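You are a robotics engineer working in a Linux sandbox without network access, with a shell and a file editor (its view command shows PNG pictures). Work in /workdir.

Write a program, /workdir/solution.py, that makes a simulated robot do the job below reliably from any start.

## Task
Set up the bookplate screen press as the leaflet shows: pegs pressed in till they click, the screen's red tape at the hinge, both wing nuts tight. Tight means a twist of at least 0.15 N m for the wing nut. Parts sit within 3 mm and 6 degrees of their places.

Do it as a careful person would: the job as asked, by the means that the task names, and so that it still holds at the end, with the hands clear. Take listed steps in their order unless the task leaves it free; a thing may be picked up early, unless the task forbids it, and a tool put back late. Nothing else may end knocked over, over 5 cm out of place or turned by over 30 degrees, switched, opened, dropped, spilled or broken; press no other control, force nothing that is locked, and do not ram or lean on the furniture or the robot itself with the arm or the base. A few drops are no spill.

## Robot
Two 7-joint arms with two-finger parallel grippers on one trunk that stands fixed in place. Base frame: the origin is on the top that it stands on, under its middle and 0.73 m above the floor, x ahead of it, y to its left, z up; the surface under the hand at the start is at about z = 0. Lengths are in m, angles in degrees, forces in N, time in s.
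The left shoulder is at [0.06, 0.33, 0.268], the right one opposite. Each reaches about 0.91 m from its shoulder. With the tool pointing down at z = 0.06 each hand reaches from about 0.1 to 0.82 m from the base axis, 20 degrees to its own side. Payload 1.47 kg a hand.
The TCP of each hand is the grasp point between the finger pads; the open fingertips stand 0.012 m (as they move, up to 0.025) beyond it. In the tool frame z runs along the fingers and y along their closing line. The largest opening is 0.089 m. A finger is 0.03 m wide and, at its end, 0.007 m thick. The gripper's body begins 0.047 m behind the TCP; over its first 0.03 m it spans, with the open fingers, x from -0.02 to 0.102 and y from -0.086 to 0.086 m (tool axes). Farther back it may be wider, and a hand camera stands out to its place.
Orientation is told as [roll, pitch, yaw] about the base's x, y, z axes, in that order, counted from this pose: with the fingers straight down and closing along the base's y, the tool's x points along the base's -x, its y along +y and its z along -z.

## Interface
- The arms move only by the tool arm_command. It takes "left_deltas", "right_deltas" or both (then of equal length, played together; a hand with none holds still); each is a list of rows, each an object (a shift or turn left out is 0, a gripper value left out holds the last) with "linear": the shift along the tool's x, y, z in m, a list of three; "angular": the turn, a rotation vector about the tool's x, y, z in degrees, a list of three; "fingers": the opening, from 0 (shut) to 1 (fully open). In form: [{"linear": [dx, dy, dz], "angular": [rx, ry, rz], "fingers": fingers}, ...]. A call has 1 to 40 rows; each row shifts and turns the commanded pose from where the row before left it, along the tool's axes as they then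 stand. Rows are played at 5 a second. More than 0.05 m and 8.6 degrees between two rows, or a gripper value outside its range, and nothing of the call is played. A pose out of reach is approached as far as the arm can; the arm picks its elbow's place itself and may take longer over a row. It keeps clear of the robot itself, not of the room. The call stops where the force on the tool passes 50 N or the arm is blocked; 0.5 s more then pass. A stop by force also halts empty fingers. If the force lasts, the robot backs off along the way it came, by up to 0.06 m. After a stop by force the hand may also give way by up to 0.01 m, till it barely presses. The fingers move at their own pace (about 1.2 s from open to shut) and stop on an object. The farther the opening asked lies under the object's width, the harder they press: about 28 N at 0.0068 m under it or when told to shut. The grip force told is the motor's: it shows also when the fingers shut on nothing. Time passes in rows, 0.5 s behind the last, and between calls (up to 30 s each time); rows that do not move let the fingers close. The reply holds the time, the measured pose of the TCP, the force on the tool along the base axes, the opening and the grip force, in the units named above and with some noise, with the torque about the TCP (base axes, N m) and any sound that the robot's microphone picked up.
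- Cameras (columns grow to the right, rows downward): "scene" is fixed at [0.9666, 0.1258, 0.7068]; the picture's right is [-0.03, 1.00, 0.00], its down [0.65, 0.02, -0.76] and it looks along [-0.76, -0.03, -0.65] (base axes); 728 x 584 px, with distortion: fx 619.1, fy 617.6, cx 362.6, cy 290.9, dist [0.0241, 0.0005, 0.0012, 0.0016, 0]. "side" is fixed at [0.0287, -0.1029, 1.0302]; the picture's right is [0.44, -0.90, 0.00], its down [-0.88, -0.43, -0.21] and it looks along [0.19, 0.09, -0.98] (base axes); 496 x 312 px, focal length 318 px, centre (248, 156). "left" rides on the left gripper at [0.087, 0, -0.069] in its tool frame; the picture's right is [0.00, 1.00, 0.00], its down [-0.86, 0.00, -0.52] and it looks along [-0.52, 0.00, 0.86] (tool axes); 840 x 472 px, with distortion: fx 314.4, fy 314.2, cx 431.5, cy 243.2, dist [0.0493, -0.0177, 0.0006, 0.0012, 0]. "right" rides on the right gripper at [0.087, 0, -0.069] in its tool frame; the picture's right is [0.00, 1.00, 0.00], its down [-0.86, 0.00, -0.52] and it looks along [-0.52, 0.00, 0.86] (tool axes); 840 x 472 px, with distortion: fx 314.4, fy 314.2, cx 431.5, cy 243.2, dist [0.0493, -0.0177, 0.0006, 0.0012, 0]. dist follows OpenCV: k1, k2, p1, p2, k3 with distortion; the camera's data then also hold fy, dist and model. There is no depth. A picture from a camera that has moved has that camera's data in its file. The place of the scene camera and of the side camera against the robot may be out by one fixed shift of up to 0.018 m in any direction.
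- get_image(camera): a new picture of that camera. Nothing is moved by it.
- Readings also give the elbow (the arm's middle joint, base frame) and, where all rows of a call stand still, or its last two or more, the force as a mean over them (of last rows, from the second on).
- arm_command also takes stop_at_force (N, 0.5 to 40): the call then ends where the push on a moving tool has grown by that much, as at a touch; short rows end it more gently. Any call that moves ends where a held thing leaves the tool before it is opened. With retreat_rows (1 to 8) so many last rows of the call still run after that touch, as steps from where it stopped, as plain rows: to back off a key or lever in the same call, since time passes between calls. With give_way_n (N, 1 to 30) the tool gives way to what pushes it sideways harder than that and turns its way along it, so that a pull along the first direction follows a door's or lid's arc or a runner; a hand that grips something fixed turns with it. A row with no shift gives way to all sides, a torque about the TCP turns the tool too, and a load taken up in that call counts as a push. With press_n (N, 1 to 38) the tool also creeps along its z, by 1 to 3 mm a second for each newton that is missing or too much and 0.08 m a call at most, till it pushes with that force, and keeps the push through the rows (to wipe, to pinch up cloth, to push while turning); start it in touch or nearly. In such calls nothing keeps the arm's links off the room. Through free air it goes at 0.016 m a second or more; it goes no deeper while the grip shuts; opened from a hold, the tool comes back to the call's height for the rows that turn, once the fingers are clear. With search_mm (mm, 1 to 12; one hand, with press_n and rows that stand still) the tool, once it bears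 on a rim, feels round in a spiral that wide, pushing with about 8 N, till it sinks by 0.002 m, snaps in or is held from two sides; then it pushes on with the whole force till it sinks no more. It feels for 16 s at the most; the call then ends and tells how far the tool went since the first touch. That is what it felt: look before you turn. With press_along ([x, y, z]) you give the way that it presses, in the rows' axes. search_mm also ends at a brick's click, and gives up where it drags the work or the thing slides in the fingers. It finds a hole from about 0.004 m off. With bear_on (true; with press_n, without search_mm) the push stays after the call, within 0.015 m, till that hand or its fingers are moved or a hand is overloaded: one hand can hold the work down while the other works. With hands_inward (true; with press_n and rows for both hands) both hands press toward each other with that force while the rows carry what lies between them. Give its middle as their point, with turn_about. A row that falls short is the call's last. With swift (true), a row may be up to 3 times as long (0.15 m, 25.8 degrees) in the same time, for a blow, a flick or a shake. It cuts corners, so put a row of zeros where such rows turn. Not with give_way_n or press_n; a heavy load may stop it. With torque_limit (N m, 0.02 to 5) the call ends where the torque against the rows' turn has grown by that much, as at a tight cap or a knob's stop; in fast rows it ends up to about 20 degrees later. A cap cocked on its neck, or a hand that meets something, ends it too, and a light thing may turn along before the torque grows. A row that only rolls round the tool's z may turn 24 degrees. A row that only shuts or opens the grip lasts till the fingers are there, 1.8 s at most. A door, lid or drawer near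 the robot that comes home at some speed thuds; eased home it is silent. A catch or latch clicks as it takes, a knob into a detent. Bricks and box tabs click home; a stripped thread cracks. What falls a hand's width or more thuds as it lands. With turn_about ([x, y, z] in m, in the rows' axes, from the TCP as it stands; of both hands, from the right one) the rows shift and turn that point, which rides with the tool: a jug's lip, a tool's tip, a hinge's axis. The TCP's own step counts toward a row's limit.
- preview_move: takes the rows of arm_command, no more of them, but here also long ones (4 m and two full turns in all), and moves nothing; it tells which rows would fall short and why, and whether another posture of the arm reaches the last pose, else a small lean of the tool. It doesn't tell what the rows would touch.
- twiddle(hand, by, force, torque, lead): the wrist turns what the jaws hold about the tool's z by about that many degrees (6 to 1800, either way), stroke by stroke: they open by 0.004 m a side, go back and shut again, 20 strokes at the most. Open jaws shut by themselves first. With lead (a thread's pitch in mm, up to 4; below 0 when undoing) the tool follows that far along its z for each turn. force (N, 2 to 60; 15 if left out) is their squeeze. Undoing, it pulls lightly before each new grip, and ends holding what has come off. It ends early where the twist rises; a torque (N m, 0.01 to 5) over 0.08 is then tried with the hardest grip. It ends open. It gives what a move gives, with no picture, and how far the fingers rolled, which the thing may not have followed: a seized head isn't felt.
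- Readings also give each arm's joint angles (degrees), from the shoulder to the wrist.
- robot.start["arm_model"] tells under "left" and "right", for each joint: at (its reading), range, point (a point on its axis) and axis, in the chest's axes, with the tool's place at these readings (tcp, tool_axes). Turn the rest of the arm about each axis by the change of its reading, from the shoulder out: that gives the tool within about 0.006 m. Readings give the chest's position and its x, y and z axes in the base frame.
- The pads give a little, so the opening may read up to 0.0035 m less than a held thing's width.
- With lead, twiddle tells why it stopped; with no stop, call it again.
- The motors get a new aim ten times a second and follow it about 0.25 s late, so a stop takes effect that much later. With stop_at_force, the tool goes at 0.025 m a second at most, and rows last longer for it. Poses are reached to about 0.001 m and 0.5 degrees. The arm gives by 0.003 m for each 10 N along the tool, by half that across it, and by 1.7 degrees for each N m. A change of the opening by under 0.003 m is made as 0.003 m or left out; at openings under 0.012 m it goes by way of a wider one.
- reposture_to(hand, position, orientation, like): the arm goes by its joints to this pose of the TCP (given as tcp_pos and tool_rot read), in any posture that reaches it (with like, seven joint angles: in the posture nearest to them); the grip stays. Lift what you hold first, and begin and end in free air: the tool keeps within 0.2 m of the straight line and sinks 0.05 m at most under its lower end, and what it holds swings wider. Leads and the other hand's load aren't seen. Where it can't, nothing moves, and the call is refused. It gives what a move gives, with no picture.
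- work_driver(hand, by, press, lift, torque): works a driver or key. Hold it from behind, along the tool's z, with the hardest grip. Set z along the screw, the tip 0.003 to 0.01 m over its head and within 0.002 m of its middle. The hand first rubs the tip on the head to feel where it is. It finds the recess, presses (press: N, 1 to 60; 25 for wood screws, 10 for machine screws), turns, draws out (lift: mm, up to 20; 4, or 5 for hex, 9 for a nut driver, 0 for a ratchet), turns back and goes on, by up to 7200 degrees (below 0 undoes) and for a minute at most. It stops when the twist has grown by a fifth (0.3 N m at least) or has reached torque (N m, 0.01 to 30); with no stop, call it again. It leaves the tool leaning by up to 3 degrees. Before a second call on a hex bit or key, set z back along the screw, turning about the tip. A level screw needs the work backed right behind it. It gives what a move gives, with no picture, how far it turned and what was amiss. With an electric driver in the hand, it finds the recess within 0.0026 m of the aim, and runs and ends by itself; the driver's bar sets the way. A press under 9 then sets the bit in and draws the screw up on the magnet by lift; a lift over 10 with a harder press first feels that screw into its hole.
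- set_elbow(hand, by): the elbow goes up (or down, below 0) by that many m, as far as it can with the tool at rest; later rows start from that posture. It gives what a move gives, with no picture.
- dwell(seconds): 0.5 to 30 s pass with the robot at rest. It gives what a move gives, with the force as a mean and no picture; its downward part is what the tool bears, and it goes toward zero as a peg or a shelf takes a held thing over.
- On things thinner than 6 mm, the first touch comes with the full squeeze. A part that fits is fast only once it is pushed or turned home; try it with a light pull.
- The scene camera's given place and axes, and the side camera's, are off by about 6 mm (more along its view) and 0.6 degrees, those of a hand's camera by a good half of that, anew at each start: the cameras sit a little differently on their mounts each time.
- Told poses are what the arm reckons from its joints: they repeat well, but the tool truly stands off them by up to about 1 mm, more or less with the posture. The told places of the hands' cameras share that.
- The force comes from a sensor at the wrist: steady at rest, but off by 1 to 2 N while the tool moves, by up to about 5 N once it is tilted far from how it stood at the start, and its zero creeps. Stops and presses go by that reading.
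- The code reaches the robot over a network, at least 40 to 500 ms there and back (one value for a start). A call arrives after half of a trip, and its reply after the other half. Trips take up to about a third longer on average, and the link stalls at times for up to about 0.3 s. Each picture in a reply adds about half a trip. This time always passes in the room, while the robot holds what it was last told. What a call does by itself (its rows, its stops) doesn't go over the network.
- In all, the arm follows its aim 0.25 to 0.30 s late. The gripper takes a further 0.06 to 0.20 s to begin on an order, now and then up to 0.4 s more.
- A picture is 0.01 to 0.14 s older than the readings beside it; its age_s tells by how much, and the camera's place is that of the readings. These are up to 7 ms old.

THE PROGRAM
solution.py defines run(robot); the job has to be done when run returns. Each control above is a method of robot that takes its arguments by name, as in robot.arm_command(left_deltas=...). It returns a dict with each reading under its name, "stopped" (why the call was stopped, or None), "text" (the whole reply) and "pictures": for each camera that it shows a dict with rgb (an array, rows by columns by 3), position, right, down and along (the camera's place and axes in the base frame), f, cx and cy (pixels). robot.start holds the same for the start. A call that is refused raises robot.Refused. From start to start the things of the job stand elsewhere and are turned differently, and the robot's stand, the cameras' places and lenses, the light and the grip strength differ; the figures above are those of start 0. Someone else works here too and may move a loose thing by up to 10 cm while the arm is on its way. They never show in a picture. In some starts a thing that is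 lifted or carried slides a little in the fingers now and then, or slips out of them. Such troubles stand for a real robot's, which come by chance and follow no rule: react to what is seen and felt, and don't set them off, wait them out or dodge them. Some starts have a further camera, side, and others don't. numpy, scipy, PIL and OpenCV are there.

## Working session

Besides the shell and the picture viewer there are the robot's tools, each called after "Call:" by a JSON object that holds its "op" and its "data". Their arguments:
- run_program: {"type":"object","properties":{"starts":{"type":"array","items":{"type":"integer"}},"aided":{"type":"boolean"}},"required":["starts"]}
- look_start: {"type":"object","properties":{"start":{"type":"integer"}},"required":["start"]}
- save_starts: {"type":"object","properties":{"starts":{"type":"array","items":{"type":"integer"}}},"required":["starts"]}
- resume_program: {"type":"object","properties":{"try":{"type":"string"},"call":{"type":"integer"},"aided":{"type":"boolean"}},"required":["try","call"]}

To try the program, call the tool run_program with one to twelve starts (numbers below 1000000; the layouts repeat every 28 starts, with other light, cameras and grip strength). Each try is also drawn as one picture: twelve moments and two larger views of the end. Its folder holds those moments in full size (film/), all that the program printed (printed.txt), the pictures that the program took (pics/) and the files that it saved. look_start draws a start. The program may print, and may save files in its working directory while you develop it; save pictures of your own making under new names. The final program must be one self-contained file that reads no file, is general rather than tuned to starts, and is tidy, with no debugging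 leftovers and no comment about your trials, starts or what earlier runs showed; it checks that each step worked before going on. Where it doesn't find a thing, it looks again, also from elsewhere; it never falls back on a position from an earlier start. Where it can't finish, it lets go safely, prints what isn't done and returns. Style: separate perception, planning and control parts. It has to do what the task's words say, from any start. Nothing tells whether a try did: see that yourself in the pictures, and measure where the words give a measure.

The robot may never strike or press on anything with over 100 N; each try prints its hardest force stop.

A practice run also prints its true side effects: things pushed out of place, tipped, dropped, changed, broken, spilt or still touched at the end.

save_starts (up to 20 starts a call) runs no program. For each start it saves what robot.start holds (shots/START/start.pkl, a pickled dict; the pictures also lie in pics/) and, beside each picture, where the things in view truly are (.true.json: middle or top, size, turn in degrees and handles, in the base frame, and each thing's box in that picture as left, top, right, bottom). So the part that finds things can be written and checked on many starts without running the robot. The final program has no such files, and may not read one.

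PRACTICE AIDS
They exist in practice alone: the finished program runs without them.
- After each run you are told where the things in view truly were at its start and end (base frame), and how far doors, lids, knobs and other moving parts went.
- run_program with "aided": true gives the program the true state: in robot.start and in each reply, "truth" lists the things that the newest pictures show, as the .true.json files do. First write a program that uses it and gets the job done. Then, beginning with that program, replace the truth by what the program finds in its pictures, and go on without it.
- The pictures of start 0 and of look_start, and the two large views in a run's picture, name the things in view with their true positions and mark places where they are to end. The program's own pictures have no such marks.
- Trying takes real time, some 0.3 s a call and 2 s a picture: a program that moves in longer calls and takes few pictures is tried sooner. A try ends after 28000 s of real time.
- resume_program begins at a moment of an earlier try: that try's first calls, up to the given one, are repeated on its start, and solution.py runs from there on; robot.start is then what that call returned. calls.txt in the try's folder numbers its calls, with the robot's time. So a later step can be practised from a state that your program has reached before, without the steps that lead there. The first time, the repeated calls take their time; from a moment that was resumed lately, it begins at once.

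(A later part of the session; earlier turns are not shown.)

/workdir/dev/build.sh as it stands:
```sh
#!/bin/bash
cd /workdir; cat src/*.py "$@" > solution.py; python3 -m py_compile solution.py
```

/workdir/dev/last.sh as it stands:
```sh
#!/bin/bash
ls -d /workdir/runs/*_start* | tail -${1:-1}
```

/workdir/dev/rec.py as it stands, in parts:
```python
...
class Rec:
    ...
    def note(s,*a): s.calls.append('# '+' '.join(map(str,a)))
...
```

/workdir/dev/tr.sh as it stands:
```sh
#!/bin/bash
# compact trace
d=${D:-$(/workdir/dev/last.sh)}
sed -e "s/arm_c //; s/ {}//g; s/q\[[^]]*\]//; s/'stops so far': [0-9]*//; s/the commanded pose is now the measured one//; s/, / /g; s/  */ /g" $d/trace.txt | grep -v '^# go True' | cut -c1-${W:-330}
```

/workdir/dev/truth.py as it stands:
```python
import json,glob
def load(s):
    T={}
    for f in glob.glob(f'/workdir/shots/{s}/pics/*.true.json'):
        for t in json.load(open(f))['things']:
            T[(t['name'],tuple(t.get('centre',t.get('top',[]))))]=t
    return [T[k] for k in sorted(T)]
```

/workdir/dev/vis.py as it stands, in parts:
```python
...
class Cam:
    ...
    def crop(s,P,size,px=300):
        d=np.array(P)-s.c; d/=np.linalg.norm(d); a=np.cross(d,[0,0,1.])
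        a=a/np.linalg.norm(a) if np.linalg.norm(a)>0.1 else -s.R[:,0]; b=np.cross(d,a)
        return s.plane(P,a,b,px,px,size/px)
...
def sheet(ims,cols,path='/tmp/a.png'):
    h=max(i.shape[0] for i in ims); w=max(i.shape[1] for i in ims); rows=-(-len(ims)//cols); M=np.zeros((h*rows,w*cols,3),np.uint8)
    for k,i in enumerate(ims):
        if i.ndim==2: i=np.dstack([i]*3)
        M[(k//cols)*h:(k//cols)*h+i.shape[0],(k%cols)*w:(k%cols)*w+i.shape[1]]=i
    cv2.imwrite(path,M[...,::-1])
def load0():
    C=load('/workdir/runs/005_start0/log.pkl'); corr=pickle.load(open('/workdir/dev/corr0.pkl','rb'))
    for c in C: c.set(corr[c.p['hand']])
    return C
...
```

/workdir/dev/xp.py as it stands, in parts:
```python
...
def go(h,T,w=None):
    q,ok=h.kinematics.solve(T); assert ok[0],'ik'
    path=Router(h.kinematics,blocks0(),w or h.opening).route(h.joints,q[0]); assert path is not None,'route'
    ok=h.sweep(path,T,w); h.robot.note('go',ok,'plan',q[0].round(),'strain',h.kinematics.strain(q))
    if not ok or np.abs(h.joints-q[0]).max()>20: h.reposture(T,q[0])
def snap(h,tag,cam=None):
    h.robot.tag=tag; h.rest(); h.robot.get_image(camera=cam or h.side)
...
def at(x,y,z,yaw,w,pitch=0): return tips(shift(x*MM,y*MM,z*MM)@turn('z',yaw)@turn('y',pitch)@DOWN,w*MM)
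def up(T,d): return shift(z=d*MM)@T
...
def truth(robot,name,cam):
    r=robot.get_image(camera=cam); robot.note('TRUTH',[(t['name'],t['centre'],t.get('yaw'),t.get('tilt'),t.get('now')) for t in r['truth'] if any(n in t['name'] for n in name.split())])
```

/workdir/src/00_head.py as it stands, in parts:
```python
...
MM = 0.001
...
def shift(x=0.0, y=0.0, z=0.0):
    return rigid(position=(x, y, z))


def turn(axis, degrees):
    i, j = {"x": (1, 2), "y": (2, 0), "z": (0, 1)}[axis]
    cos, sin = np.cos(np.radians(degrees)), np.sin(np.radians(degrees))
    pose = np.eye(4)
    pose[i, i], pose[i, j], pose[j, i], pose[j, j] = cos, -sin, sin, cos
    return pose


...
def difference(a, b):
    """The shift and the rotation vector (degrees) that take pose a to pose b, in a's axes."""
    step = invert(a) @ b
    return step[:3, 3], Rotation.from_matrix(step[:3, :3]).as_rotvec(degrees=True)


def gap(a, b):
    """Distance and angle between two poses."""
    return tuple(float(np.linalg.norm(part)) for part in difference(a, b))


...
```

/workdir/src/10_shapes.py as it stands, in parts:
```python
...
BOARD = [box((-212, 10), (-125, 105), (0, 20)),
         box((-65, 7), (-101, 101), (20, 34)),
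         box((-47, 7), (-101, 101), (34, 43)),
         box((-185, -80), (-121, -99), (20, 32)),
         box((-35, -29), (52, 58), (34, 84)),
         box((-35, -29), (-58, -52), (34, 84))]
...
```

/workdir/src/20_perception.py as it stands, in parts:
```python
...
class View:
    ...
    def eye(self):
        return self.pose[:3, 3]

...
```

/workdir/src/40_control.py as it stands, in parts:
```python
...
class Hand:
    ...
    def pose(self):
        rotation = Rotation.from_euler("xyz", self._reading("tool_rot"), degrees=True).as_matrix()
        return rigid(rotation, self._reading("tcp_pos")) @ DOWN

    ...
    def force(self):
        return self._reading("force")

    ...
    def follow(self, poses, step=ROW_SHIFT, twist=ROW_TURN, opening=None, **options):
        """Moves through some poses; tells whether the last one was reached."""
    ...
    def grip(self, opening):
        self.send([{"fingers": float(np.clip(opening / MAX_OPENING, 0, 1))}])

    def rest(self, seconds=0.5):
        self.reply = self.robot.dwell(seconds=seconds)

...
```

```bash
cd /workdir
python3 - <<'E'
import sys; sys.path.insert(0,'dev')
import truth
for s in range(28):
    T=truth.load(s); f=lambda n:''.join('S' if t.get('tilt',0)<10 else 'L' if t['tilt']>60 else 't' for t in T if t['name']==n)
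    print(s,'Y',f('yellow register peg'),'B',f('black rest peg'),'N',f('wing nut'),'J',f('red clamp jaw'),'Q',f('small squeegee'),'S',f('white spacer'),f('teal platen'),f('bookplate screen'))
for t in truth.load(21): print({k:v for k,v in t.items() if k not in('box','size')})
E
```

```text
0 Y LSS B LS N LS J tt Q S S SS S S
1 Y LSS B LL N LL J tt Q S S SS S S
2 Y SSL B LS N LL J tt Q S S SS S S
3 Y SSS B LL N LL J tS Q S S SS S S
4 Y SSL B SS N LL J tt Q L S SS S S
5 Y SSS B LS N LL J tS Q S S SS S S
6 Y SSL B SS N LL J tt Q S S S S S
7 Y SSS B LL N SL J tt Q S S SS S S
8 Y LSS B LS N LL J tt Q S S SS S S
9 Y SLL B SS N LL J tt Q S S SS S S
10 Y LLL B SS N LL J tt Q S S SS S S
11 Y SSS B LS N LS J tt Q S S SS S S
12 Y SSS B LL N LS J tt Q S S SS S S
13 Y SSS B LL N LL J tt Q L S SS S S
14 Y SSS B LS N LL J tt Q S S SS S S
15 Y SSS B LL N LL J tt Q S S SS S S
16 Y SSS B LS N SL J tt Q S S SS S S
17 Y SSL B SS N SL J tt Q S S SS S S
18 Y SSS B LL N LL J tt Q S S SS S S
19 Y SSS B LL N LL J tt Q S S SS S S
20 Y SSL B SS N LL J St Q S S SS S S
21 Y SSL B SS N LL J tt Q S S SS S S
22 Y SSS B LL N LL J tt Q S S SS S S
23 Y SSS B LS N LS J t Q S S SS S S
24 Y SSS B LS N SL J tt Q S S  S S
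25 Y SSL B LL N LL J tt Q S S SS S S
26 Y SSL B SS N LL J tt Q S S SS S S
27 Y SSS B LL N LS J tt Q S S SS S S
{'name': 'black rest peg', 'centre': [0.25, -0.439, 0.016], 'yaw': -90.0, 'tilt': 0, 'foot_top_z': [0.004, 0.028]}
{'name': 'black rest peg', 'centre': [0.25, -0.395, 0.016], 'yaw': -90.0, 'tilt': 0, 'foot_top_z': [0.004, 0.028]}
{'name': 'bookplate screen', 'centre': [0.404, 0.065, 0.01], 'yaw': 95.0, 'tilt': 0, 'foot_top_z': [0.0, 0.02]}
{'name': 'hinge bar', 'centre': [0.427, -0.17, 0.034], 'moves': 'turns', 'axis': [0.0, 1.0, 0.0], 'pivot': [0.457, -0.17, 0.032], 'now': -0.0, 'shut_open': [0.0, 70.0]}
{'name': 'leaflet', 'centre': [0.612, -0.141, 0.133], 'yaw': -89.0, 'tilt': 0, 'foot_top_z': [0.0, 0.265]}
{'name': 'red clamp jaw', 'centre': [0.102, -0.064, 0.005], 'yaw': 10.0, 'tilt': 23, 'foot_top_z': [-0.018, 0.029]}
{'name': 'red clamp jaw', 'centre': [0.188, -0.064, 0.005], 'yaw': -97.0, 'tilt': 23, 'foot_top_z': [-0.018, 0.029]}
{'name': 'small squeegee', 'centre': [0.369, -0.427, 0.026], 'yaw': 174.0, 'tilt': 0, 'foot_top_z': [0.0, 0.052]}
{'name': 'teal platen', 'centre': [0.325, 0.264, 0.006], 'yaw': -165.0, 'tilt': 0, 'foot_top_z': [0.0, 0.012]}
{'name': 'white spacer', 'centre': [0.193, -0.305, 0.005], 'yaw': 14.0, 'tilt': 0, 'foot_top_z': [0.0, 0.009]}
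{'name': 'white spacer', 'centre': [0.431, -0.605, 0.005], 'yaw': 75.0, 'tilt': 0, 'foot_top_z': [0.0, 0.009]}
{'name': 'wing nut', 'centre': [0.453, -0.379, 0.007], 'yaw': -45.0, 'tilt': 90, 'foot_top_z': [0.0, 0.014]}
{'name': 'wing nut', 'centre': [0.551, -0.406, 0.007], 'yaw': -41.0, 'tilt': 90, 'foot_top_z': [0.0, 0.014]}
{'name': 'yellow register peg', 'centre': [0.296, -0.461, 0.016], 'yaw': -90.0, 'tilt': 0, 'foot_top_z': [0.004, 0.027]}
{'name': 'yellow register peg', 'centre': [0.296, -0.417, 0.016], 'yaw': -90.0, 'tilt': 0, 'foot_top_z': [0.004, 0.027]}
{'name': 'yellow register peg', 'centre': [0.44, -0.329, 0.007], 'yaw': -64.0, 'tilt': 90, 'foot_top_z': [0.0, 0.014]}
```

```bash
cd /workdir; cat >> dev/xp.py <<'E'
def settle(h,T,tol=.3):
    for k in range(4):
        d,a=gap(h.pose,T)
        if d<tol*MM and a<.35: break
        h.aim=h.pose; h.follow([T])
def push(h,limit,steps=25,dz=1.2,gain=.3,ff=.5,floor=-1):
    d=h.kinematics.base[:2]-h.pose[:2,3]; d/=np.linalg.norm(d)
    for k in range(steps):
        f=h.force; lat=gain*f[:2]*(np.linalg.norm(f[:2])>.7)+(ff*dz*d if f[2]>2 else 0)
        h.follow([shift(*lat*MM,-dz*MM)@h.aim])
        if 'heard' in h.reply or h.force[2]>limit or h.pose[2,3]<floor: break
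def pick(h,x,y,z,yaw,w,w0=None,pitch=0):
    T=at(x,y,z,yaw,w,pitch); go(h,up(T,60),(w0 or w+14)*MM); h.follow([up(T,12)]); settle(h,up(T,12),.6); h.follow([T],step=.004,stop_at_force=10); h.grip(0); h.follow([up(T,15)],step=.005); h.follow([up(T,80)]); return T
E
cat > dev/e1.py <<'E'
def main(robot,L,R):
    go(L,at(250,480,200,90,80))
    pick(R,302,-49,16,-30,14)
    T=at(372,105,22,0,14)
    go(R,up(T,50)); R.follow([up(T,14)])
    for dx,dy in((0,0),(.7,0),(-.7,0),(0,.7),(0,-.7),(1.4,0),(-1.4,0),(0,1.4),(0,-1.4),(2.1,0),(-2.1,0),(0,2.1),(0,-2.1)):
        A=shift(dx*MM,dy*MM)@T; n=len(robot.calls); R.follow([up(A,12)]); settle(R,up(A,12)); del robot.calls[n:-1]; robot.note(dx,dy); S=R.aim
        push(R,7,dz=1.5,floor=A[2,3]+.0065); R.follow([S])
    truth(robot,'peg board','right')
E
dev/build.sh dev/rec.py dev/xp.py dev/e1.py
```

```text
(no output)
```

Call:
{"op": "run_program", "data": {"starts": [0], "aided": true}}

```text
start 0: the program ran to its end; ended at 130 s after 155 calls; force stops 0; side effects: sp stop0 is still touched; picture: runs/012_start0/film.png
truly, at the start (base frame, m): teal platen middle [0.218, 0.487, 0.006], turned -98.0 degrees; bookplate screen middle [0.411, 0.36, 0.01], turned -90.0 degrees; red clamp jaw middle [0.102, 0.18, 0.005], turned -146.0 degrees; white spacer middle [0.499, -0.184, 0.005], turned -28.0 degrees; red clamp jaw middle [0.19, 0.162, 0.005], turned -69.0 degrees; white spacer middle [0.194, 0.081, 0.005], turned 175.0 degrees; small squeegee middle [0.384, -0.07, 0.026], turned -94.0 degrees; yellow register peg middle [0.302, -0.049, 0.016], turned -95.0 degrees; yellow register peg middle [0.298, -0.093, 0.016], turned -95.0 degrees; yellow register peg middle [0.172, -0.217, 0.007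], turned -94.0 degrees; black rest peg middle [0.254, -0.067, 0.016], turned -95.0 degrees; black rest peg middle [0.136, -0.044, 0.008], turned 10.0 degrees; wing nut middle [0.483, -0.033, 0.01], turned -74.0 degrees; wing nut middle [0.405, -0.156, 0.007], turned -163.0 degrees; hinge bar middle [0.427, 0.13, 0.034], turned to -0.0 degrees (shut 0.0, open 70.0); leaflet middle [0.625, 0.13, 0.133], turned -92.0 degrees
truly, at the end (base frame, m): teal platen middle [0.218, 0.487, 0.006], turned -98.0 degrees; bookplate screen middle [0.411, 0.36, 0.01], turned -90.0 degrees; red clamp jaw middle [0.102, 0.18, 0.005], turned -146.0 degrees; white spacer middle [0.499, -0.184, 0.005], turned -28.0 degrees; red clamp jaw middle [0.19, 0.162, 0.005], turned -69.0 degrees; small squeegee middle [0.384, -0.07, 0.026], turned -94.0 degrees; yellow register peg middle [0.372, 0.103, 0.034], turned -63.0 degrees; yellow register peg middle [0.298, -0.093, 0.016], turned -95.0 degrees; yellow register peg middle [0.172, -0.217, 0.007], turned -94.0 degrees; black rest peg middle [0.254, -0.067, 0.016], turned -95.0 degrees; black rest peg middle [0.136, -0.044, 0.008], turned 10.0 degrees; wing nut middle [0.483, -0.033, 0.01], turned -74.0 degrees; wing nut middle [0.405, -0.156, 0.007], turned -163.0 degrees; screen press board middle [0.356, 0.12, 0.02], turned -90.0 degrees; hinge bar middle [0.427, 0.13, 0.034], turned to -0.0 degrees (shut 0.0, open 70.0); jaw rest middle [0.257, 0.35, 0.013], turned -90.0 degrees
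truly, parts that move: hinge bar turns from 0 (shut) to 70 (open) degrees: -0 at the start, -0 to -0 on the way, -0 at the end
```

```bash
cd /workdir; W=200 dev/tr.sh | sed 's/ r\[[^]]*\]//; s/ M\[[^]]*\]//; s/ w1.*//; s/^[0-9]* [0-9.]* r 1//' | tail -n +10 | tr '\n' ' ' | sed 's/#/\n#/g'
```

```text
 p[371.9 104.7 61.3] F[0.0 0.0 -0.1]  p[372.2 104.7 59.8] F[0.1 0.1 0.3] 
# 0 0  p[372.3 105.1 57.3] F[0.0 0.0 0.2]  p[372.4 105.2 57. ] F[0.0 -0.3 1.6]  p[372.4 105.2 57. ] F[-0.8 -1.6 4.5]  p[372.3 105.1 56.9] F[-0.5 -1.4 7.2]  p[372. 104.6 58.4] F[0.0 -0.1 0.0]  p[373.4 105.7 59.5] F[0.0 -0.1 0.2] 
# 0.7 0  p[373. 105.7 58. ] F[0.1 0.0 0.2]  p[372.8 105.8 56.7] F[0.2 0.0 0.1]  p[372.9 106. 56.6] F[-1.2 -1.7 4.3]  p[372.7 105.5 55. ] F[0.2 -0.4 3.2]  p[372.6 105.5 54.8] F[0.3 -0.3 4.9]  p[372.6 105.1 54.3] F[0.1 0.4 6.3]  p[372.5 105.1 53.9] F[1.2 0.6 6.9]  p[372.6 105. 53.8] F[1.0 1.2 8.2]  p[372.3 105. 59.1] F[0.2 -0.1 0.2]  p[370.9 104.7 59.4] F[0.2 -0.1 0.3] 
# -0.7 0  p[371.1 105.3 57.5] F[0.3 0.0 0.2]  p[371.2 105.2 56.6] F[0.1 0.1 0.3]  p[371.3 105.3 56.6] F[-0.3 -0.5 2.9]  p[371.3 105.3 56.6] F[-1.2 -0.6 6.2]  p[371.2 105.2 56.6] F[-0.4 -1.0 7.5]  p[371.1 105.3 59.6] F[0.2 -0.1 0.1]  p[372. 105. 59.] F[0.1 0.2 0.2] 
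# 0 0.7  p[372. 105.1 58.1] F[0.2 0.3 0.3]  p[372.2 105.3 57.1] F[0.1 0.0 0.3]  p[372.8 105.1 55.8] F[0.5 -1.2 2.1]  p[372.9 104.8 55.6] F[2.2 0.7 3.0]  p[372.7 104.7 54.8] F[1.5 0.3 4.2]  p[372.7 105. 54.4] F[1.0 -0.5 6.0]  p[372.7 104.9 54.1] F[0.6 0.1 7.4]  p[371.4 104.6 59.1] F[0.2 -0.1 0.1]  p[372.1 104.2 59.3] F[0.2 -0.2 0.2] 
# 0 -0.7  p[372.1 104.2 58.3] F[0.0 -0.2 0.4]  p[372.3 104.2 57.1] F[0.0 -0.1 0.2]  p[372.8 104.9 56.2] F[0.7 0.8 0.9]  p[372.7 104.8 55.5] F[0.0 -0.5 3.1]  p[372.5 104.9 55. ] F[0.8 0.5 4.7]  p[372.6 104.9 54.3] F[0.6 -0.2 5.9]  p[372.6 104.8 54. ] F[0.1 0.4 7.5]  p[372.2 103.6 59.1] F[0.2 -0.1 0.2]  p[372.8 103.8 58.9] F[0.4 -0.1 0.1] 
# 1.4 0  p[373. 104.2 57.6] F[0.2 -0.1 0.2]  p[373.1 104.2 56.5] F[0.2 -0.3 0.2]  p[372.9 105.2 56.1] F[-0.7 0.6 1.5]  p[372.8 105.1 55. ] F[-1.2 -0.4 4.0]  p[372.7 104.9 54.7] F[-0.3 0.5 4.8]  p[372.8 105. 54.2] F[-0.6 -0.1 6.4]  p[372.7 104.8 53.9] F[0.6 1.2 7.0]  p[372.6 104.8 53.4] F[-0.1 0.3 9.3]  p[372.9 104.3 59.2] F[0.2 -0.4 0.1]  p[370.3 105.5 58.9] F[0.1 -0.3 0.3] 
# -1.4 0  p[370. 105.3 57.4] F[0.4 -0.2 0.3]  p[370. 105.5 56.5] F[-0.1 -0.9 2.8]  p[370. 105.4 56.5] F[0.9 0.2 3.1]  p[370. 105.3 56.5] F[0.0 0.0 6.4]  p[370. 105.3 56.5] F[-0.6 -0.7 8.3]  p[369.9 105.1 57.9] F[0.3 -0.4 0.0]  p[372.2 106.3 59.3] F[0.1 -0.4 0.3] 
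# 0 1.4  p[372.2 106.6 58.4] F[0.3 -0.5 0.2]  p[372.4 106.8 56.8] F[-0.2 -0.9 1.9]  p[372.4 106.8 56.8] F[-1.0 -2.1 4.6]  p[372.2 106.6 56.8] F[-0.4 -1.5 7.2]  p[371.9 106.1 58.4] F[0.3 -0.3 0.2]  p[372.4 103.3 59.4] F[0.1 -0.2 0.2] 
# 0 -1.4  p[372.4 103.3 57.5] F[0.1 -0.4 0.3]  p[372.5 103.6 56.6] F[0.2 -0.3 0.5]  p[372.6 104.7 55.5] F[0.2 2.0 2.0]  p[372.6 104.7 55. ] F[-0.1 1.9 3.3]  p[372.3 104.6 54.8] F[0.6 1.7 4.7]  p[372.5 104.7 54.1] F[0.2 1.0 6.1]  p[372.4 104.6 53.6] F[-0.4 0.1 8.1]  p[372.2 103.2 58.6] F[0.4 -0.3 0.2]  p[374.1 105. 59.1] F[0.4 -0.1 0.4] 
# 2.1 0  p[374.3 104.8 58. ] F[0.3 -0.2 0.3]  p[374.3 105. 56.6] F[-0.1 -0.7 1.9]  p[374.3 105. 56.6] F[-0.9 -1.8 4.7]  p[374.2 104.9 56.6] F[0.3 -0.7 5.4]  p[374.2 104.8 56.6] F[-0.3 -0.5 8.3]  p[373.9 104.7 58.6] F[0.5 -0.2 0.3]  p[370. 105. 59.3] F[0.3 -0.2 0.5] 
# -2.1 0  p[370. 105.2 58. ] F[0.4 -0.3 0.5]  p[370.2 105.2 56.4] F[0.2 -0.8 1.9]  p[370.2 105.1 56.4] F[-0.2 0.0 4.1]  p[370.2 105.1 56.4] F[-0.8 -0.9 6.0]  p[370.1 105. 56.4] F[-0.2 -0.3 8.3]  p[369.9 104.5 59.3] F[0.5 0.0 0.4]  p[372.2 107.1 59.5] F[0.4 -0.2 0.3] 
# 0 2.1  p[371.9 107.2 58. ] F[0.5 -0.1 0.2]  p[372.3 107.3 56.8] F[0.3 -0.2 1.5]  p[372.3 107.3 56.8] F[-0.6 -1.5 4.7]  p[372.3 107.2 56.8] F[-1.0 -0.7 5.8]  p[372.2 107.1 56.8] F[-0.4 -0.2 8.3]  p[372.6 107. 59.5] F[0.6 -0.2 0.8]  p[372.2 102.7 58.9] F[0.0 -0.3 0.4] 
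# 0 -2.1  p[372.3 102.9 58.2] F[0.5 0.0 0.6]  p[372.3 103. 57.1] F[0.5 0.0 0.5]  p[372.3 103.2 56.5] F[-0.2 -1.0 3.2]  p[372.2 103.1 56.5] F[0.2 -0.8 5.2]  p[372.2 103.1 56.5] F[-0.4 -1.5 7.0]  p[372.1 103. 56.5] F[0.1 -1.1 9.5]  p[372.1 102.7 59.4] F[0.4 -0.2 0.4] 
# TRUTH [('yellow register peg' [0.372 0.103 0.034] -63.0 4 None) ('yellow register peg' [0.298 -0.093 0.016] -95.0 0 None) ('yellow register peg' [0.172 -0.217 0.007] -94.0 90 None) ('black rest peg' 
```

```bash
cd /workdir; cat > dev/e1.py <<'E'
def main(robot,L,R):
    go(L,at(250,480,200,90,80))
    pick(R,483,-33,1.5,16,14,30)
    snap(R,'inhand')
    T=at(425.5,74.8,85.5,-70,14)
    go(R,up(T,30)); R.follow([up(T,5)]); settle(R,up(T,5)); snap(R,'above')
    push(R,4,dz=1.5,floor=T[2,3]-.01); snap(R,'on'); truth(robot,'nut','right')
    for k in range(3):
        for j in range(3):
            R.follow([R.aim@turn('z',60)@shift(z=.0003)],twist=20,torque_limit=.3)
        truth(robot,'nut','right')
        R.follow([R.pose]); R.grip(.046); R.aim=R.pose; A=R.aim; R.follow([A@turn('z',-90),A@turn('z',-180)],twist=23); snap(R,'open'); truth(robot,'nut','right'); R.grip(0)
E
dev/build.sh dev/rec.py dev/xp.py dev/e1.py
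```

```text
(no output)
```

Call:
{"op": "run_program", "data": {"starts": [0], "aided": true}}

```text
start 0: the program ran to its end; ended at 71 s after 69 calls; force stops 0; side effects: sp nut0 is still touched; picture: runs/013_start0/film.png
truly, at the start (base frame, m): teal platen middle [0.218, 0.487, 0.006], turned -98.0 degrees; bookplate screen middle [0.411, 0.36, 0.01], turned -90.0 degrees; red clamp jaw middle [0.102, 0.18, 0.005], turned -146.0 degrees; white spacer middle [0.499, -0.184, 0.005], turned -28.0 degrees; red clamp jaw middle [0.19, 0.162, 0.005], turned -69.0 degrees; white spacer middle [0.194, 0.081, 0.005], turned 175.0 degrees; small squeegee middle [0.384, -0.07, 0.026], turned -94.0 degrees; yellow register peg middle [0.302, -0.049, 0.016], turned -95.0 degrees; yellow register peg middle [0.298, -0.093, 0.016], turned -95.0 degrees; yellow register peg middle [0.172, -0.217, 0.007], turned -94.0 degrees; black rest peg middle [0.254, -0.067, 0.016], turned -95.0 degrees; black rest peg middle [0.136, -0.044, 0.008], turned 10.0 degrees; wing nut middle [0.483, -0.033, 0.01], turned -74.0 degrees; wing nut middle [0.405, -0.156, 0.007], turned -163.0 degrees; hinge bar middle [0.427, 0.13, 0.034], turned to -0.0 degrees (shut 0.0, open 70.0); leaflet middle [0.625, 0.13, 0.133], turned -92.0 degrees
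truly, at the end (base frame, m): teal platen middle [0.218, 0.487, 0.006], turned -98.0 degrees; bookplate screen middle [0.411, 0.36, 0.01], turned -90.0 degrees; red clamp jaw middle [0.102, 0.18, 0.005], turned -146.0 degrees; white spacer middle [0.499, -0.184, 0.005], turned -28.0 degrees; red clamp jaw middle [0.19, 0.162, 0.005], turned -69.0 degrees; small squeegee middle [0.384, -0.07, 0.026], turned -94.0 degrees; yellow register peg middle [0.302, -0.049, 0.016], turned -95.0 degrees; yellow register peg middle [0.298, -0.093, 0.016], turned -95.0 degrees; yellow register peg middle [0.172, -0.217, 0.007], turned -94.0 degrees; black rest peg middle [0.254, -0.067, 0.016], turned -95.0 degrees; black rest peg middle [0.136, -0.044, 0.008], turned 10.0 degrees; wing nut middle [0.425, 0.075, 0.086], turned 20.0 degrees; wing nut middle [0.405, -0.156, 0.007], turned -163.0 degrees; hinge bar middle [0.427, 0.13, 0.034], turned to -0.0 degrees (shut 0.0, open 70.0); screen press board middle [0.356, 0.12, 0.02], turned -90.0 degrees; leaflet middle [0.625, 0.13, 0.133], turned -92.0 degrees
truly, parts that move: hinge bar turns from 0 (shut) to 70 (open) degrees: -0 at the start, -0 to -0 on the way, -0 at the end
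```

```bash
cd /workdir; W=260 dev/tr.sh | grep -v dwell
```

```text
1 4.6 l 20 p[249.7 480.4 216. ] r[-0.3 0.0 90.0] F[0.0 -0.5 -0.1] M[0.08 0.0 0.0] w88.9/0.1 
2 5.9 repos l 0 p[249.7 480. 215.7] r[-0.2 -0.2 89.9] F[-0.1 -0.2 0.2] M[0.03 -0.03 0.01] w88.9/0.0 
3 8.7 r 11 p[483.5 -33.3 86.4] r[-0.1 0.3 16.1] F[-0.1 0.1 0.4] M[-0.01 -0.02 0.01] w30.0/0.0 
4 9.7 r 2 p[483.5 -33.3 38.6] r[-0.1 0.1 16.1] F[0.1 0.1 0.1] M[-0.02 0.02 0.0] w30.0/0.1 
5 10.5 r 1 p[481.9 -32.3 38.4] r[-0.1 0.1 16.1] F[0.1 0.0 0.2] M[0.0 0.01 -0.01] w30.0/0.0 
6 11.3 r 1 p[483.2 -33.3 39.5] r[-0.1 0.1 16.1] F[0.0 0.0 0.2] M[0.01 0.01 0.0] w30.0/0.1 
7 12.1 r 1 p[483.1 -33.7 38.4] r[0.4 -0.1 15.6] F[0.0 -0.1 0.1] M[0.02 -0.01 0.0] w30.0/0.1 
8 12.9 r 1 p[483.2 -32.7 39.6] r[-0.2 -0.4 16.1] F[0.1 -0.1 0.0] M[0.02 0.02 0.0] w30.0/0.1 
9 14.1 r 3 {'stop_at_force': 10} p[483.1 -32.7 27.1] r[-0.2 -0.4 16.1] F[0.0 -0.1 0.2] M[0.01 0.0 0.0] w30.0/0.0 
10 15.4 r 1 p[483.1 -32.7 27.2] r[-0.2 -0.4 16.1] F[0.0 0.0 0.4] M[0.02 0.0 0.0] w14.1/27.8 
11 16.6 r 3 p[483.4 -32.6 42.3] r[-0.2 -0.4 16.1] F[-0.1 -0.1 0.0] M[0.01 -0.01 0.0] w14.1/27.8 
12 17.6 r 2 p[483.3 -32.9 107.7] r[-0.1 -0.1 16.1] F[-0.1 -0.2 -0.2] M[0.02 -0.01 0.0] w14.1/28.2 
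15 22.0 r 13 p[424.8 75.3 141.3] r[0.1 -0.2 -69.9] F[0.0 -0.1 0.2] M[0.02 0.0 0.0] w14.1/27.6 
16 23.3 repos r 0 p[425.4 74.8 140.6] r[-0.4 0.0 -69.8] F[0.2 0.0 0.1] M[0.0 0.02 -0.01] w14.1/27.9 
17 24.1 r 1 p[425.9 75.5 116.4] r[0.2 -0.1 -70.3] F[0.0 -0.3 0.1] M[0.05 -0.01 0.0] w14.1/27.6 
18 24.9 r 1 p[425.5 73.5 115.5] r[-0.4 0.0 -69.7] F[0.2 -0.2 0.0] M[0.03 0.03 0.01] w14.1/27.7 
19 25.7 r 1 p[425.3 75.4 115.4] r[0.1 -0.1 -70.2] F[-0.1 -0.1 0.2] M[0.02 -0.01 0.0] w14.1/27.7 
20 26.5 r 1 p[425.5 75.1 116.6] r[0.3 0.4 -69.7] F[0.2 0.0 0.0] M[0.0 0.03 0.0] w14.1/27.4 
21 27.2 r 1 p[425.3 74.1 115. ] r[0.1 -0.1 -70.2] F[-0.1 -0.2 0.2] M[0.04 -0.01 0.0] w14.1/28.0 
24 29.2 r 1 p[425.5 74.3 114.1] r[0.1 -0.1 -70.2] F[0.2 -0.1 0.2] M[0.01 0.03 0.0] w14.1/27.9 
25 30.0 r 1 p[425.4 74.4 112.8] r[0.1 -0.1 -70.2] F[0.0 -0.1 0.0] M[0.01 0.01 0.0] w14.1/28.1 
26 30.8 r 1 p[425.4 74.3 110.3] r[0.1 -0.2 -70.2] F[0.2 -0.2 0.1] M[0.04 0.02 0.0] w14.1/27.7 
27 31.6 r 1 p[425.6 74.6 109.6] r[0.1 -0.1 -70.2] F[0.2 -0.1 0.1] M[0.03 0.03 0.0] w14.1/27.7 
28 32.4 r 1 p[425.4 74.3 108.2] r[0.1 -0.1 -70.2] F[0.3 -0.1 0.2] M[0.02 0.05 0.0] w14.1/28.5 
29 33.2 r 1 p[425.3 74.5 106.9] r[0.1 -0.1 -70.2] F[0.3 0.0 0.1] M[0.0 0.04 0.0] w14.1/27.8 
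30 34.0 r 1 p[424.9 74.6 104.6] r[0.1 -0.1 -70.2] F[-0.2 0.6 0.1] M[0.0 0.04 0.0] w14.1/27.8 
31 34.7 r 1 p[424.9 74.6 104.6] r[0.1 -0.1 -70.2] F[-0.8 -0.6 2.7] M[-0.01 0.07 0.01] w14.1/27.7 
32 35.5 r 1 p[424.9 74.6 104.6] r[0.1 -0.1 -70.2] F[-0.6 0.7 3.9] M[-0.05 0.1 0.0] w14.1/28.2 
33 36.3 r 1 p[424.9 74.6 104.6] r[0.2 -0.1 -70.2] F[-0.5 -0.4 6.8] M[-0.05 0.12 0.02] w14.1/28.0 
# TRUTH [('wing nut' [0.425 0.075 0.087] -161.0 0 None) ('wing nut' [0.405 -0.156 0.007] -163.0 90 None)]
37 38.8 r 3 {'torque_limit': 0.3} p[424.7 74.6 104.4] r[0.0 0.1 -129.9] F[-0.8 -0.1 6.7] M[-0.01 0.07 0.02] w14.1/28.0 
38 40.0 r 3 {'torque_limit': 0.3} p[424.6 74.8 104.2] r[0.0 0.1 169.9] F[-1.1 0.3 6.9] M[0.01 0.01 0.02] w14.1/28.1 
39 41.2 r 3 {'torque_limit': 0.3} p[424.9 74.9 104. ] r[0.1 0.0 110.2] F[-1.2 -0.2 6.8] M[0.05 0.02 0.0] w14.1/28.1 
# TRUTH [('wing nut' [0.425 0.075 0.087] 20.0 0 None) ('wing nut' [0.405 -0.156 0.007] -163.0 90 None)]
41 42.1 r 1 p[424.9 75. 104.1] r[0.3 0.1 110.2] F[-0.5 0.4 1.1] M[0.09 -0.02 0.02] w14.1/27.7 
42 43.5 r 1 p[425. 74.5 103.7] r[0.3 0.1 110.2] F[0.4 0.0 0.4] M[0.0 0.06 0.01] w46.0/0.0 
43 45.7 r 8 p[425.4 74.3 104. ] r[-0.1 -0.3 -69.6] F[0.3 -0.2 0.5] M[0.02 0.03 0.0] w46.0/0.2 
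# TRUTH [('wing nut' [0.425 0.075 0.087] 20.0 0 None) ('wing nut' [0.405 -0.156 0.007] -163.0 90 None)]
47 48.6 r 1 p[424.9 74.3 104.2] r[0.0 -0.2 -69.8] F[2.1 0.8 0.2] M[0.02 0.01 0.0] w14.1/27.6 
48 49.8 r 3 {'torque_limit': 0.3} p[424.7 74.4 104. ] r[-0.2 -0.4 -129.9] F[0.1 -0.4 1.0] M[0.04 0.03 -0.01] w14.1/28.4 
49 51.0 r 3 {'torque_limit': 0.3} p[424.5 74.9 103.5] r[0.2 -0.3 170.0] F[-0.5 -0.4 3.1] M[-0.02 0.04 0.01] w14.1/28.0 
50 52.2 r 3 {'torque_limit': 0.3} p[424.7 75.2 103.3] r[0.2 0.3 110.0] F[0.0 1.5 3.1] M[-0.02 0.06 0.01] w14.1/28.5 
# TRUTH [('wing nut' [0.425 0.075 0.086] -160.0 0 None) ('wing nut' [0.405 -0.156 0.007] -163.0 90 None)]
52 53.1 r 1 p[424.7 75.2 103.3] r[0.2 0.2 110.0] F[0.6 1.2 1.0] M[0.02 0.05 -0.01] w14.1/28.3 
53 54.5 r 1 p[424.7 75.2 103.3] r[0.2 0.2 110.0] F[0.1 -0.1 0.4] M[0.02 0.02 0.0] w46.0/0.0 
54 56.7 r 8 p[424.2 75.8 103.4] r[-0.2 -0.5 -70.0] F[0.3 0.4 0.3] M[-0.05 0.04 0.0] w46.0/0.1 
# TRUTH [('wing nut' [0.425 0.075 0.086] -160.0 0 None) ('wing nut' [0.405 -0.156 0.007] -163.0 90 None)]
58 59.6 r 1 p[424.7 75.7 103.3] r[-0.1 -0.5 -70.3] F[1.7 0.7 0.2] M[0.02 -0.02 0.0] w14.1/27.8 
59 60.8 r 3 {'torque_limit': 0.3} p[425.5 75.6 103.1] r[0.2 -0.2 -130.5] F[3.1 1.2 0.2] M[0.01 0.03 0.02] w14.1/27.8 
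60 62.1 r 3 {'torque_limit': 0.3} p[425.7 74.7 103. ] r[0.3 0.2 169.6] F[2.2 -1.7 0.7] M[0.02 -0.07 0.02] w14.1/28.3 
61 63.3 r 3 {'torque_limit': 0.3} p[425.2 74.1 102.8] r[0.3 0.3 109.6] F[2.0 -1.7 0.9] M[0.0 0.04 0.02] w14.1/27.7 
# TRUTH [('wing nut' [0.425 0.075 0.086] 20.0 0 None) ('wing nut' [0.405 -0.156 0.007] -163.0 90 None)]
63 64.3 r 1 p[425.2 74.2 102.8] r[0.3 0.3 109.4] F[1.0 -0.4 0.7] M[0.0 0.04 -0.01] w14.1/28.1 
64 65.7 r 1 p[424.9 74.3 102.6] r[0.3 0.3 109.5] F[0.2 0.0 0.2] M[0.0 0.03 0.0] w46.0/0.1 
65 68.0 r 8 p[425.3 74.1 102.3] r[-0.3 -0.4 -70.5] F[0.1 -0.1 0.3] M[0.02 0.01 0.0] w46.0/0.1 
# TRUTH [('wing nut' [0.425 0.075 0.086] 20.0 0 None) ('wing nut' [0.405 -0.156 0.007] -163.0 90 None)]
69 70.9 r 1 p[425.2 74.2 102.4] r[-0.3 -0.4 -70.4] F[0.1 -0.3 0.2] M[0.02 0.04 0.01] w14.1/28.4 
```

```bash
cd /workdir
cat > dev/e1.py <<'E'
def err(h,T):
    return f"{(h.pose[:3,3]-T[:3,3])*1e3}{np.linalg.norm(difference(T,h.pose)[1]):.1f}"
def main(robot,L,R):
    go(L,at(250,480,200,90,80))
    rng=np.random.default_rng(0)
    T0=at(400,60,120,-20,14)
    for k in range(6):
        T=shift(*rng.normal(0,.02,3))@T0@turn('z',rng.normal(0,20)); R.follow([T]); s=err(R,T)
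        for j in range(3): R.rest(); s+=' '+err(R,T)
        robot.note('big',s)
    for k in range(6):
        T=shift(*rng.normal(0,.02,3))@T0@turn('z',rng.normal(0,20)); R.follow([up(T,10),up(T,5),up(T,2),T]); s=err(R,T)
        for j in range(2): R.rest(); s+=' '+err(R,T)
        robot.note('slow',s)
    for ax in range(3):
        s=''
        for k in (.4,.4,.4,.4,.4,-.4,-.4,-.4,-.4,-.4):
            T=shift(*np.eye(3)[ax]*k*MM)@T; R.follow([T]); s+=' '+err(R,T)
        robot.note('small',ax,s)
    for amp in(2,4):
      for k in range(5):
        T=shift(*rng.normal(0,.001,3))@T
        R.follow([shift(*np.array([1,1,1])*a*MM*amp)@T for a in(1,-1,.6,-.4,.25,-.12,0)]); s=err(R,T); R.rest(); s+=' '+err(R,T)
        robot.note('dither',amp,s)
E
dev/build.sh dev/rec.py dev/xp.py dev/e1.py
```

```text
(no output)
```

Call:
{"op": "run_program", "data": {"starts": [0], "aided": true}}

```text
start 0: the program ran to its end; ended at 112 s after 94 calls; force stops 0; side effects: none; picture: runs/014_start0/film.png
truly, at the start (base frame, m): teal platen middle [0.218, 0.487, 0.006], turned -98.0 degrees; bookplate screen middle [0.411, 0.36, 0.01], turned -90.0 degrees; red clamp jaw middle [0.102, 0.18, 0.005], turned -146.0 degrees; white spacer middle [0.499, -0.184, 0.005], turned -28.0 degrees; red clamp jaw middle [0.19, 0.162, 0.005], turned -69.0 degrees; white spacer middle [0.194, 0.081, 0.005], turned 175.0 degrees; small squeegee middle [0.384, -0.07, 0.026], turned -94.0 degrees; yellow register peg middle [0.302, -0.049, 0.016], turned -95.0 degrees; yellow register peg middle [0.298, -0.093, 0.016], turned -95.0 degrees; yellow register peg middle [0.172, -0.217, 0.007], turned -94.0 degrees; black rest peg middle [0.254, -0.067,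 0.016], turned -95.0 degrees; black rest peg middle [0.136, -0.044, 0.008], turned 10.0 degrees; wing nut middle [0.483, -0.033, 0.01], turned -74.0 degrees; wing nut middle [0.405, -0.156, 0.007], turned -163.0 degrees; hinge bar middle [0.427, 0.13, 0.034], turned to -0.0 degrees (shut 0.0, open 70.0); leaflet middle [0.625, 0.13, 0.133], turned -92.0 degrees
truly, at the end (base frame, m): teal platen middle [0.218, 0.487, 0.006], turned -98.0 degrees; bookplate screen middle [0.411, 0.36, 0.01], turned -90.0 degrees; red clamp jaw middle [0.102, 0.18, 0.005], turned -146.0 degrees; white spacer middle [0.499, -0.184, 0.005], turned -28.0 degrees; red clamp jaw middle [0.19, 0.162, 0.005], turned -69.0 degrees; small squeegee middle [0.384, -0.07, 0.026], turned -94.0 degrees; yellow register peg middle [0.302, -0.049, 0.016], turned -95.0 degrees; yellow register peg middle [0.298, -0.093, 0.016], turned -95.0 degrees; yellow register peg middle [0.172, -0.217, 0.007], turned -94.0 degrees; black rest peg middle [0.254, -0.067, 0.016], turned -95.0 degrees; black rest peg middle [0.136, -0.044, 0.008], turned 10.0 degrees; wing nut middle [0.483, -0.033, 0.01], turned -74.0 degrees; wing nut middle [0.405, -0.156, 0.007], turned -163.0 degrees; hinge bar middle [0.427, 0.13, 0.034], turned to -0.0 degrees (shut 0.0, open 70.0); screen press board middle [0.356, 0.12, 0.02], turned -90.0 degrees; jaw rest middle [0.257, 0.35, 0.013], turned -90.0 degrees
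truly, parts that move: hinge bar turns from 0 (shut) to 70 (open) degrees: -0 at the start, -0 to -0 on the way, -0 at the end
```

```bash
cd /workdir; W=400 dev/tr.sh | grep '^#'
```

```text
# big [-0. -1.1 0.8]0.2 [-0. -1.1 0.8]0.2 [-0. -1.1 0.8]0.2 [-0. -1.1 0.8]0.2
# big [ 0.1 -0.1 -0. ]0.4 [ 0.2 -0.1 0.2]0.4 [ 0.2 -0.1 0.1]0.4 [ 0.2 -0.1 0.2]0.4
# big [-0.5 -0.2 -0.1]0.1 [-0.5 -0.1 -0.1]0.1 [-0.5 -0.1 -0.1]0.1 [-0.5 -0.2 -0.1]0.1
# big [-0.5 -0.1 -0.5]0.1 [-0.2 -0.2 -0.3]0.1 [-0.2 -0.2 -0.3]0.1 [-0.2 -0.2 -0.3]0.1
# big [-0.1 0.3 -0.1]0.3 [-0.5 0.3 -0.5]0.2 [-0.4 0.3 -0.4]0.2 [-0.4 0.3 -0.4]0.2
# big [ 0.1 0.3 -0.4]0.1 [-0.8 0.1 -0.6]0.1 [-0.8 0.1 -0.6]0.1 [-0.8 0.1 -0.6]0.1
# slow [-0.5 -0.5 -0.5]0.2 [-0.4 -0.4 -0.1]0.2 [-0.4 -0.4 -0.2]0.2
# slow [-0.1 0.2 -0.5]0.2 [-0. 0.3 -0.2]0.1 [-0. 0.2 -0.2]0.1
# slow [-0. 0.2 -0.3]0.1 [-0.1 0.1 -0.3]0.1 [-0.1 0.1 -0.3]0.1
# slow [-0.3 -0.3 -0.7]0.3 [-0.3 -0.3 -0.5]0.3 [-0.3 -0.3 -0.5]0.3
# slow [-0.1 -0.2 -0.6]0.3 [-0.2 -0.2 -0.8]0.3 [-0.2 -0.2 -0.8]0.3
# slow [ 0.1 -0.3 -0.9]0.2 [ 0.1 -0.1 -0.5]0.2 [ 0.1 -0.2 -0.6]0.2
# small 0 [-0.3 -0.1 -0.6]0.2 [-0.7 -0.1 -0.6]0.2 [-0.1 -0.4 -0.5]0.2 [-0.6 -0.3 -0.4]0.2 [ 0. -0.2 -0.7]0.2 [-0.6 -0.1 -0.5]0.2 [-0.1 -0.2 -0.5]0.2 [ 0.3 -0.2 -0.6]0.2 [-0.4 -0.2 -0.8]0.2 [ 0.1 -0.3 -0.9]0.2
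# small 1 [ 0.1 -0.7 -0.9]0.2 [-0.2 0.2 -0.7]0.2 [-0.1 -0.3 -0.6]0.2 [-0.1 -0.7 -0.6]0.2 [-0.1 -0. -0.9]0.2 [ 0. 0.3 -0.8]0.2 [ 0.2 -0.6 -0.6]0.2 [ 0.1 -0.2 -0.7]0.2 [ 0.1 0.2 -0.7]0.2 [ 0. -0.2 -0.7]0.2
# small 2 [ 0.2 -0.2 -0.1]0.2 [ 0.1 -0.2 -0.6]0.2 [ 0.1 -0.2 -1. ]0.2 [ 0.1 -0.3 -0.4]0.2 [ 0. -0.3 -0.9]0.2 [ 0. -0.3 -0.5]0.2 [ 0. -0.3 -0.1]0.2 [ 0. -0.2 -0.9]0.2 [ 0. -0.2 -0.3]0.2 [ 0. -0.1 -0.9]0.2
# dither 2 [ 0.1 0.3 -0.3]0.2 [ 0.1 0.3 -0.3]0.2
# dither 2 [-0.3 0.5 -0.5]0.2 [-0.1 0.4 -0.5]0.2
# dither 2 [-0.7 0.3 -0.6]0.2 [-0.6 0.2 -0.6]0.2
# dither 2 [-0.1 -0.2 -0.5]0.2 [-0.1 -0.2 -0.5]0.2
# dither 2 [ 0.5 -0.2 -0.3]0.2 [ 0.5 -0.2 -0.3]0.2
# dither 4 [ 0. -0. -0.7]0.2 [ 0. -0. -0.7]0.2
# dither 4 [-0.3 -0.5 -0.4]0.2 [-0.3 -0.5 -0.5]0.2
# dither 4 [-0. 0.3 -0.9]0.2 [-0. 0.2 -0.9]0.2
# dither 4 [ 0.5 -0.1 -0.6]0.2 [ 0.4 -0.1 -0.8]0.2
# dither 4 [ 0.4 -0.2 -0.8]0.2 [ 0.5 -0.1 -0.7]0.2
```

```bash
cd /workdir
python3 - <<'E'
import sys; sys.path.insert(0,'dev')
from vis import *
C=load0()
ims=[]
for tag,P,s in(('nutlie',(.405,-.156,.007),.055),('nutup',(.483,-.033,.01),.055),('ypeg',(.172,-.217,.007),.045),('bpeg',(.136,-.044,.008),.045),('spacer',(.194,.081,.005),.04),('jaw',(.19,.162,.012),.08),('squeegee',(.384,-.07,.026),.13),('platen',(.218,.487,.006),.13)):
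    cs=[c for c in C if c.p['tag']==tag]; print(tag,len(cs))
    ims+=[c.crop(P,s,300) for c in cs[:3]]+[np.zeros((300,300,3),np.uint8)]*(3-len(cs[:3]))
sheet(ims,6)
E
```

```text
nutlie 5
nutup 3
ypeg 3
bpeg 3
spacer 1
jaw 4
squeegee 3
platen 3
```

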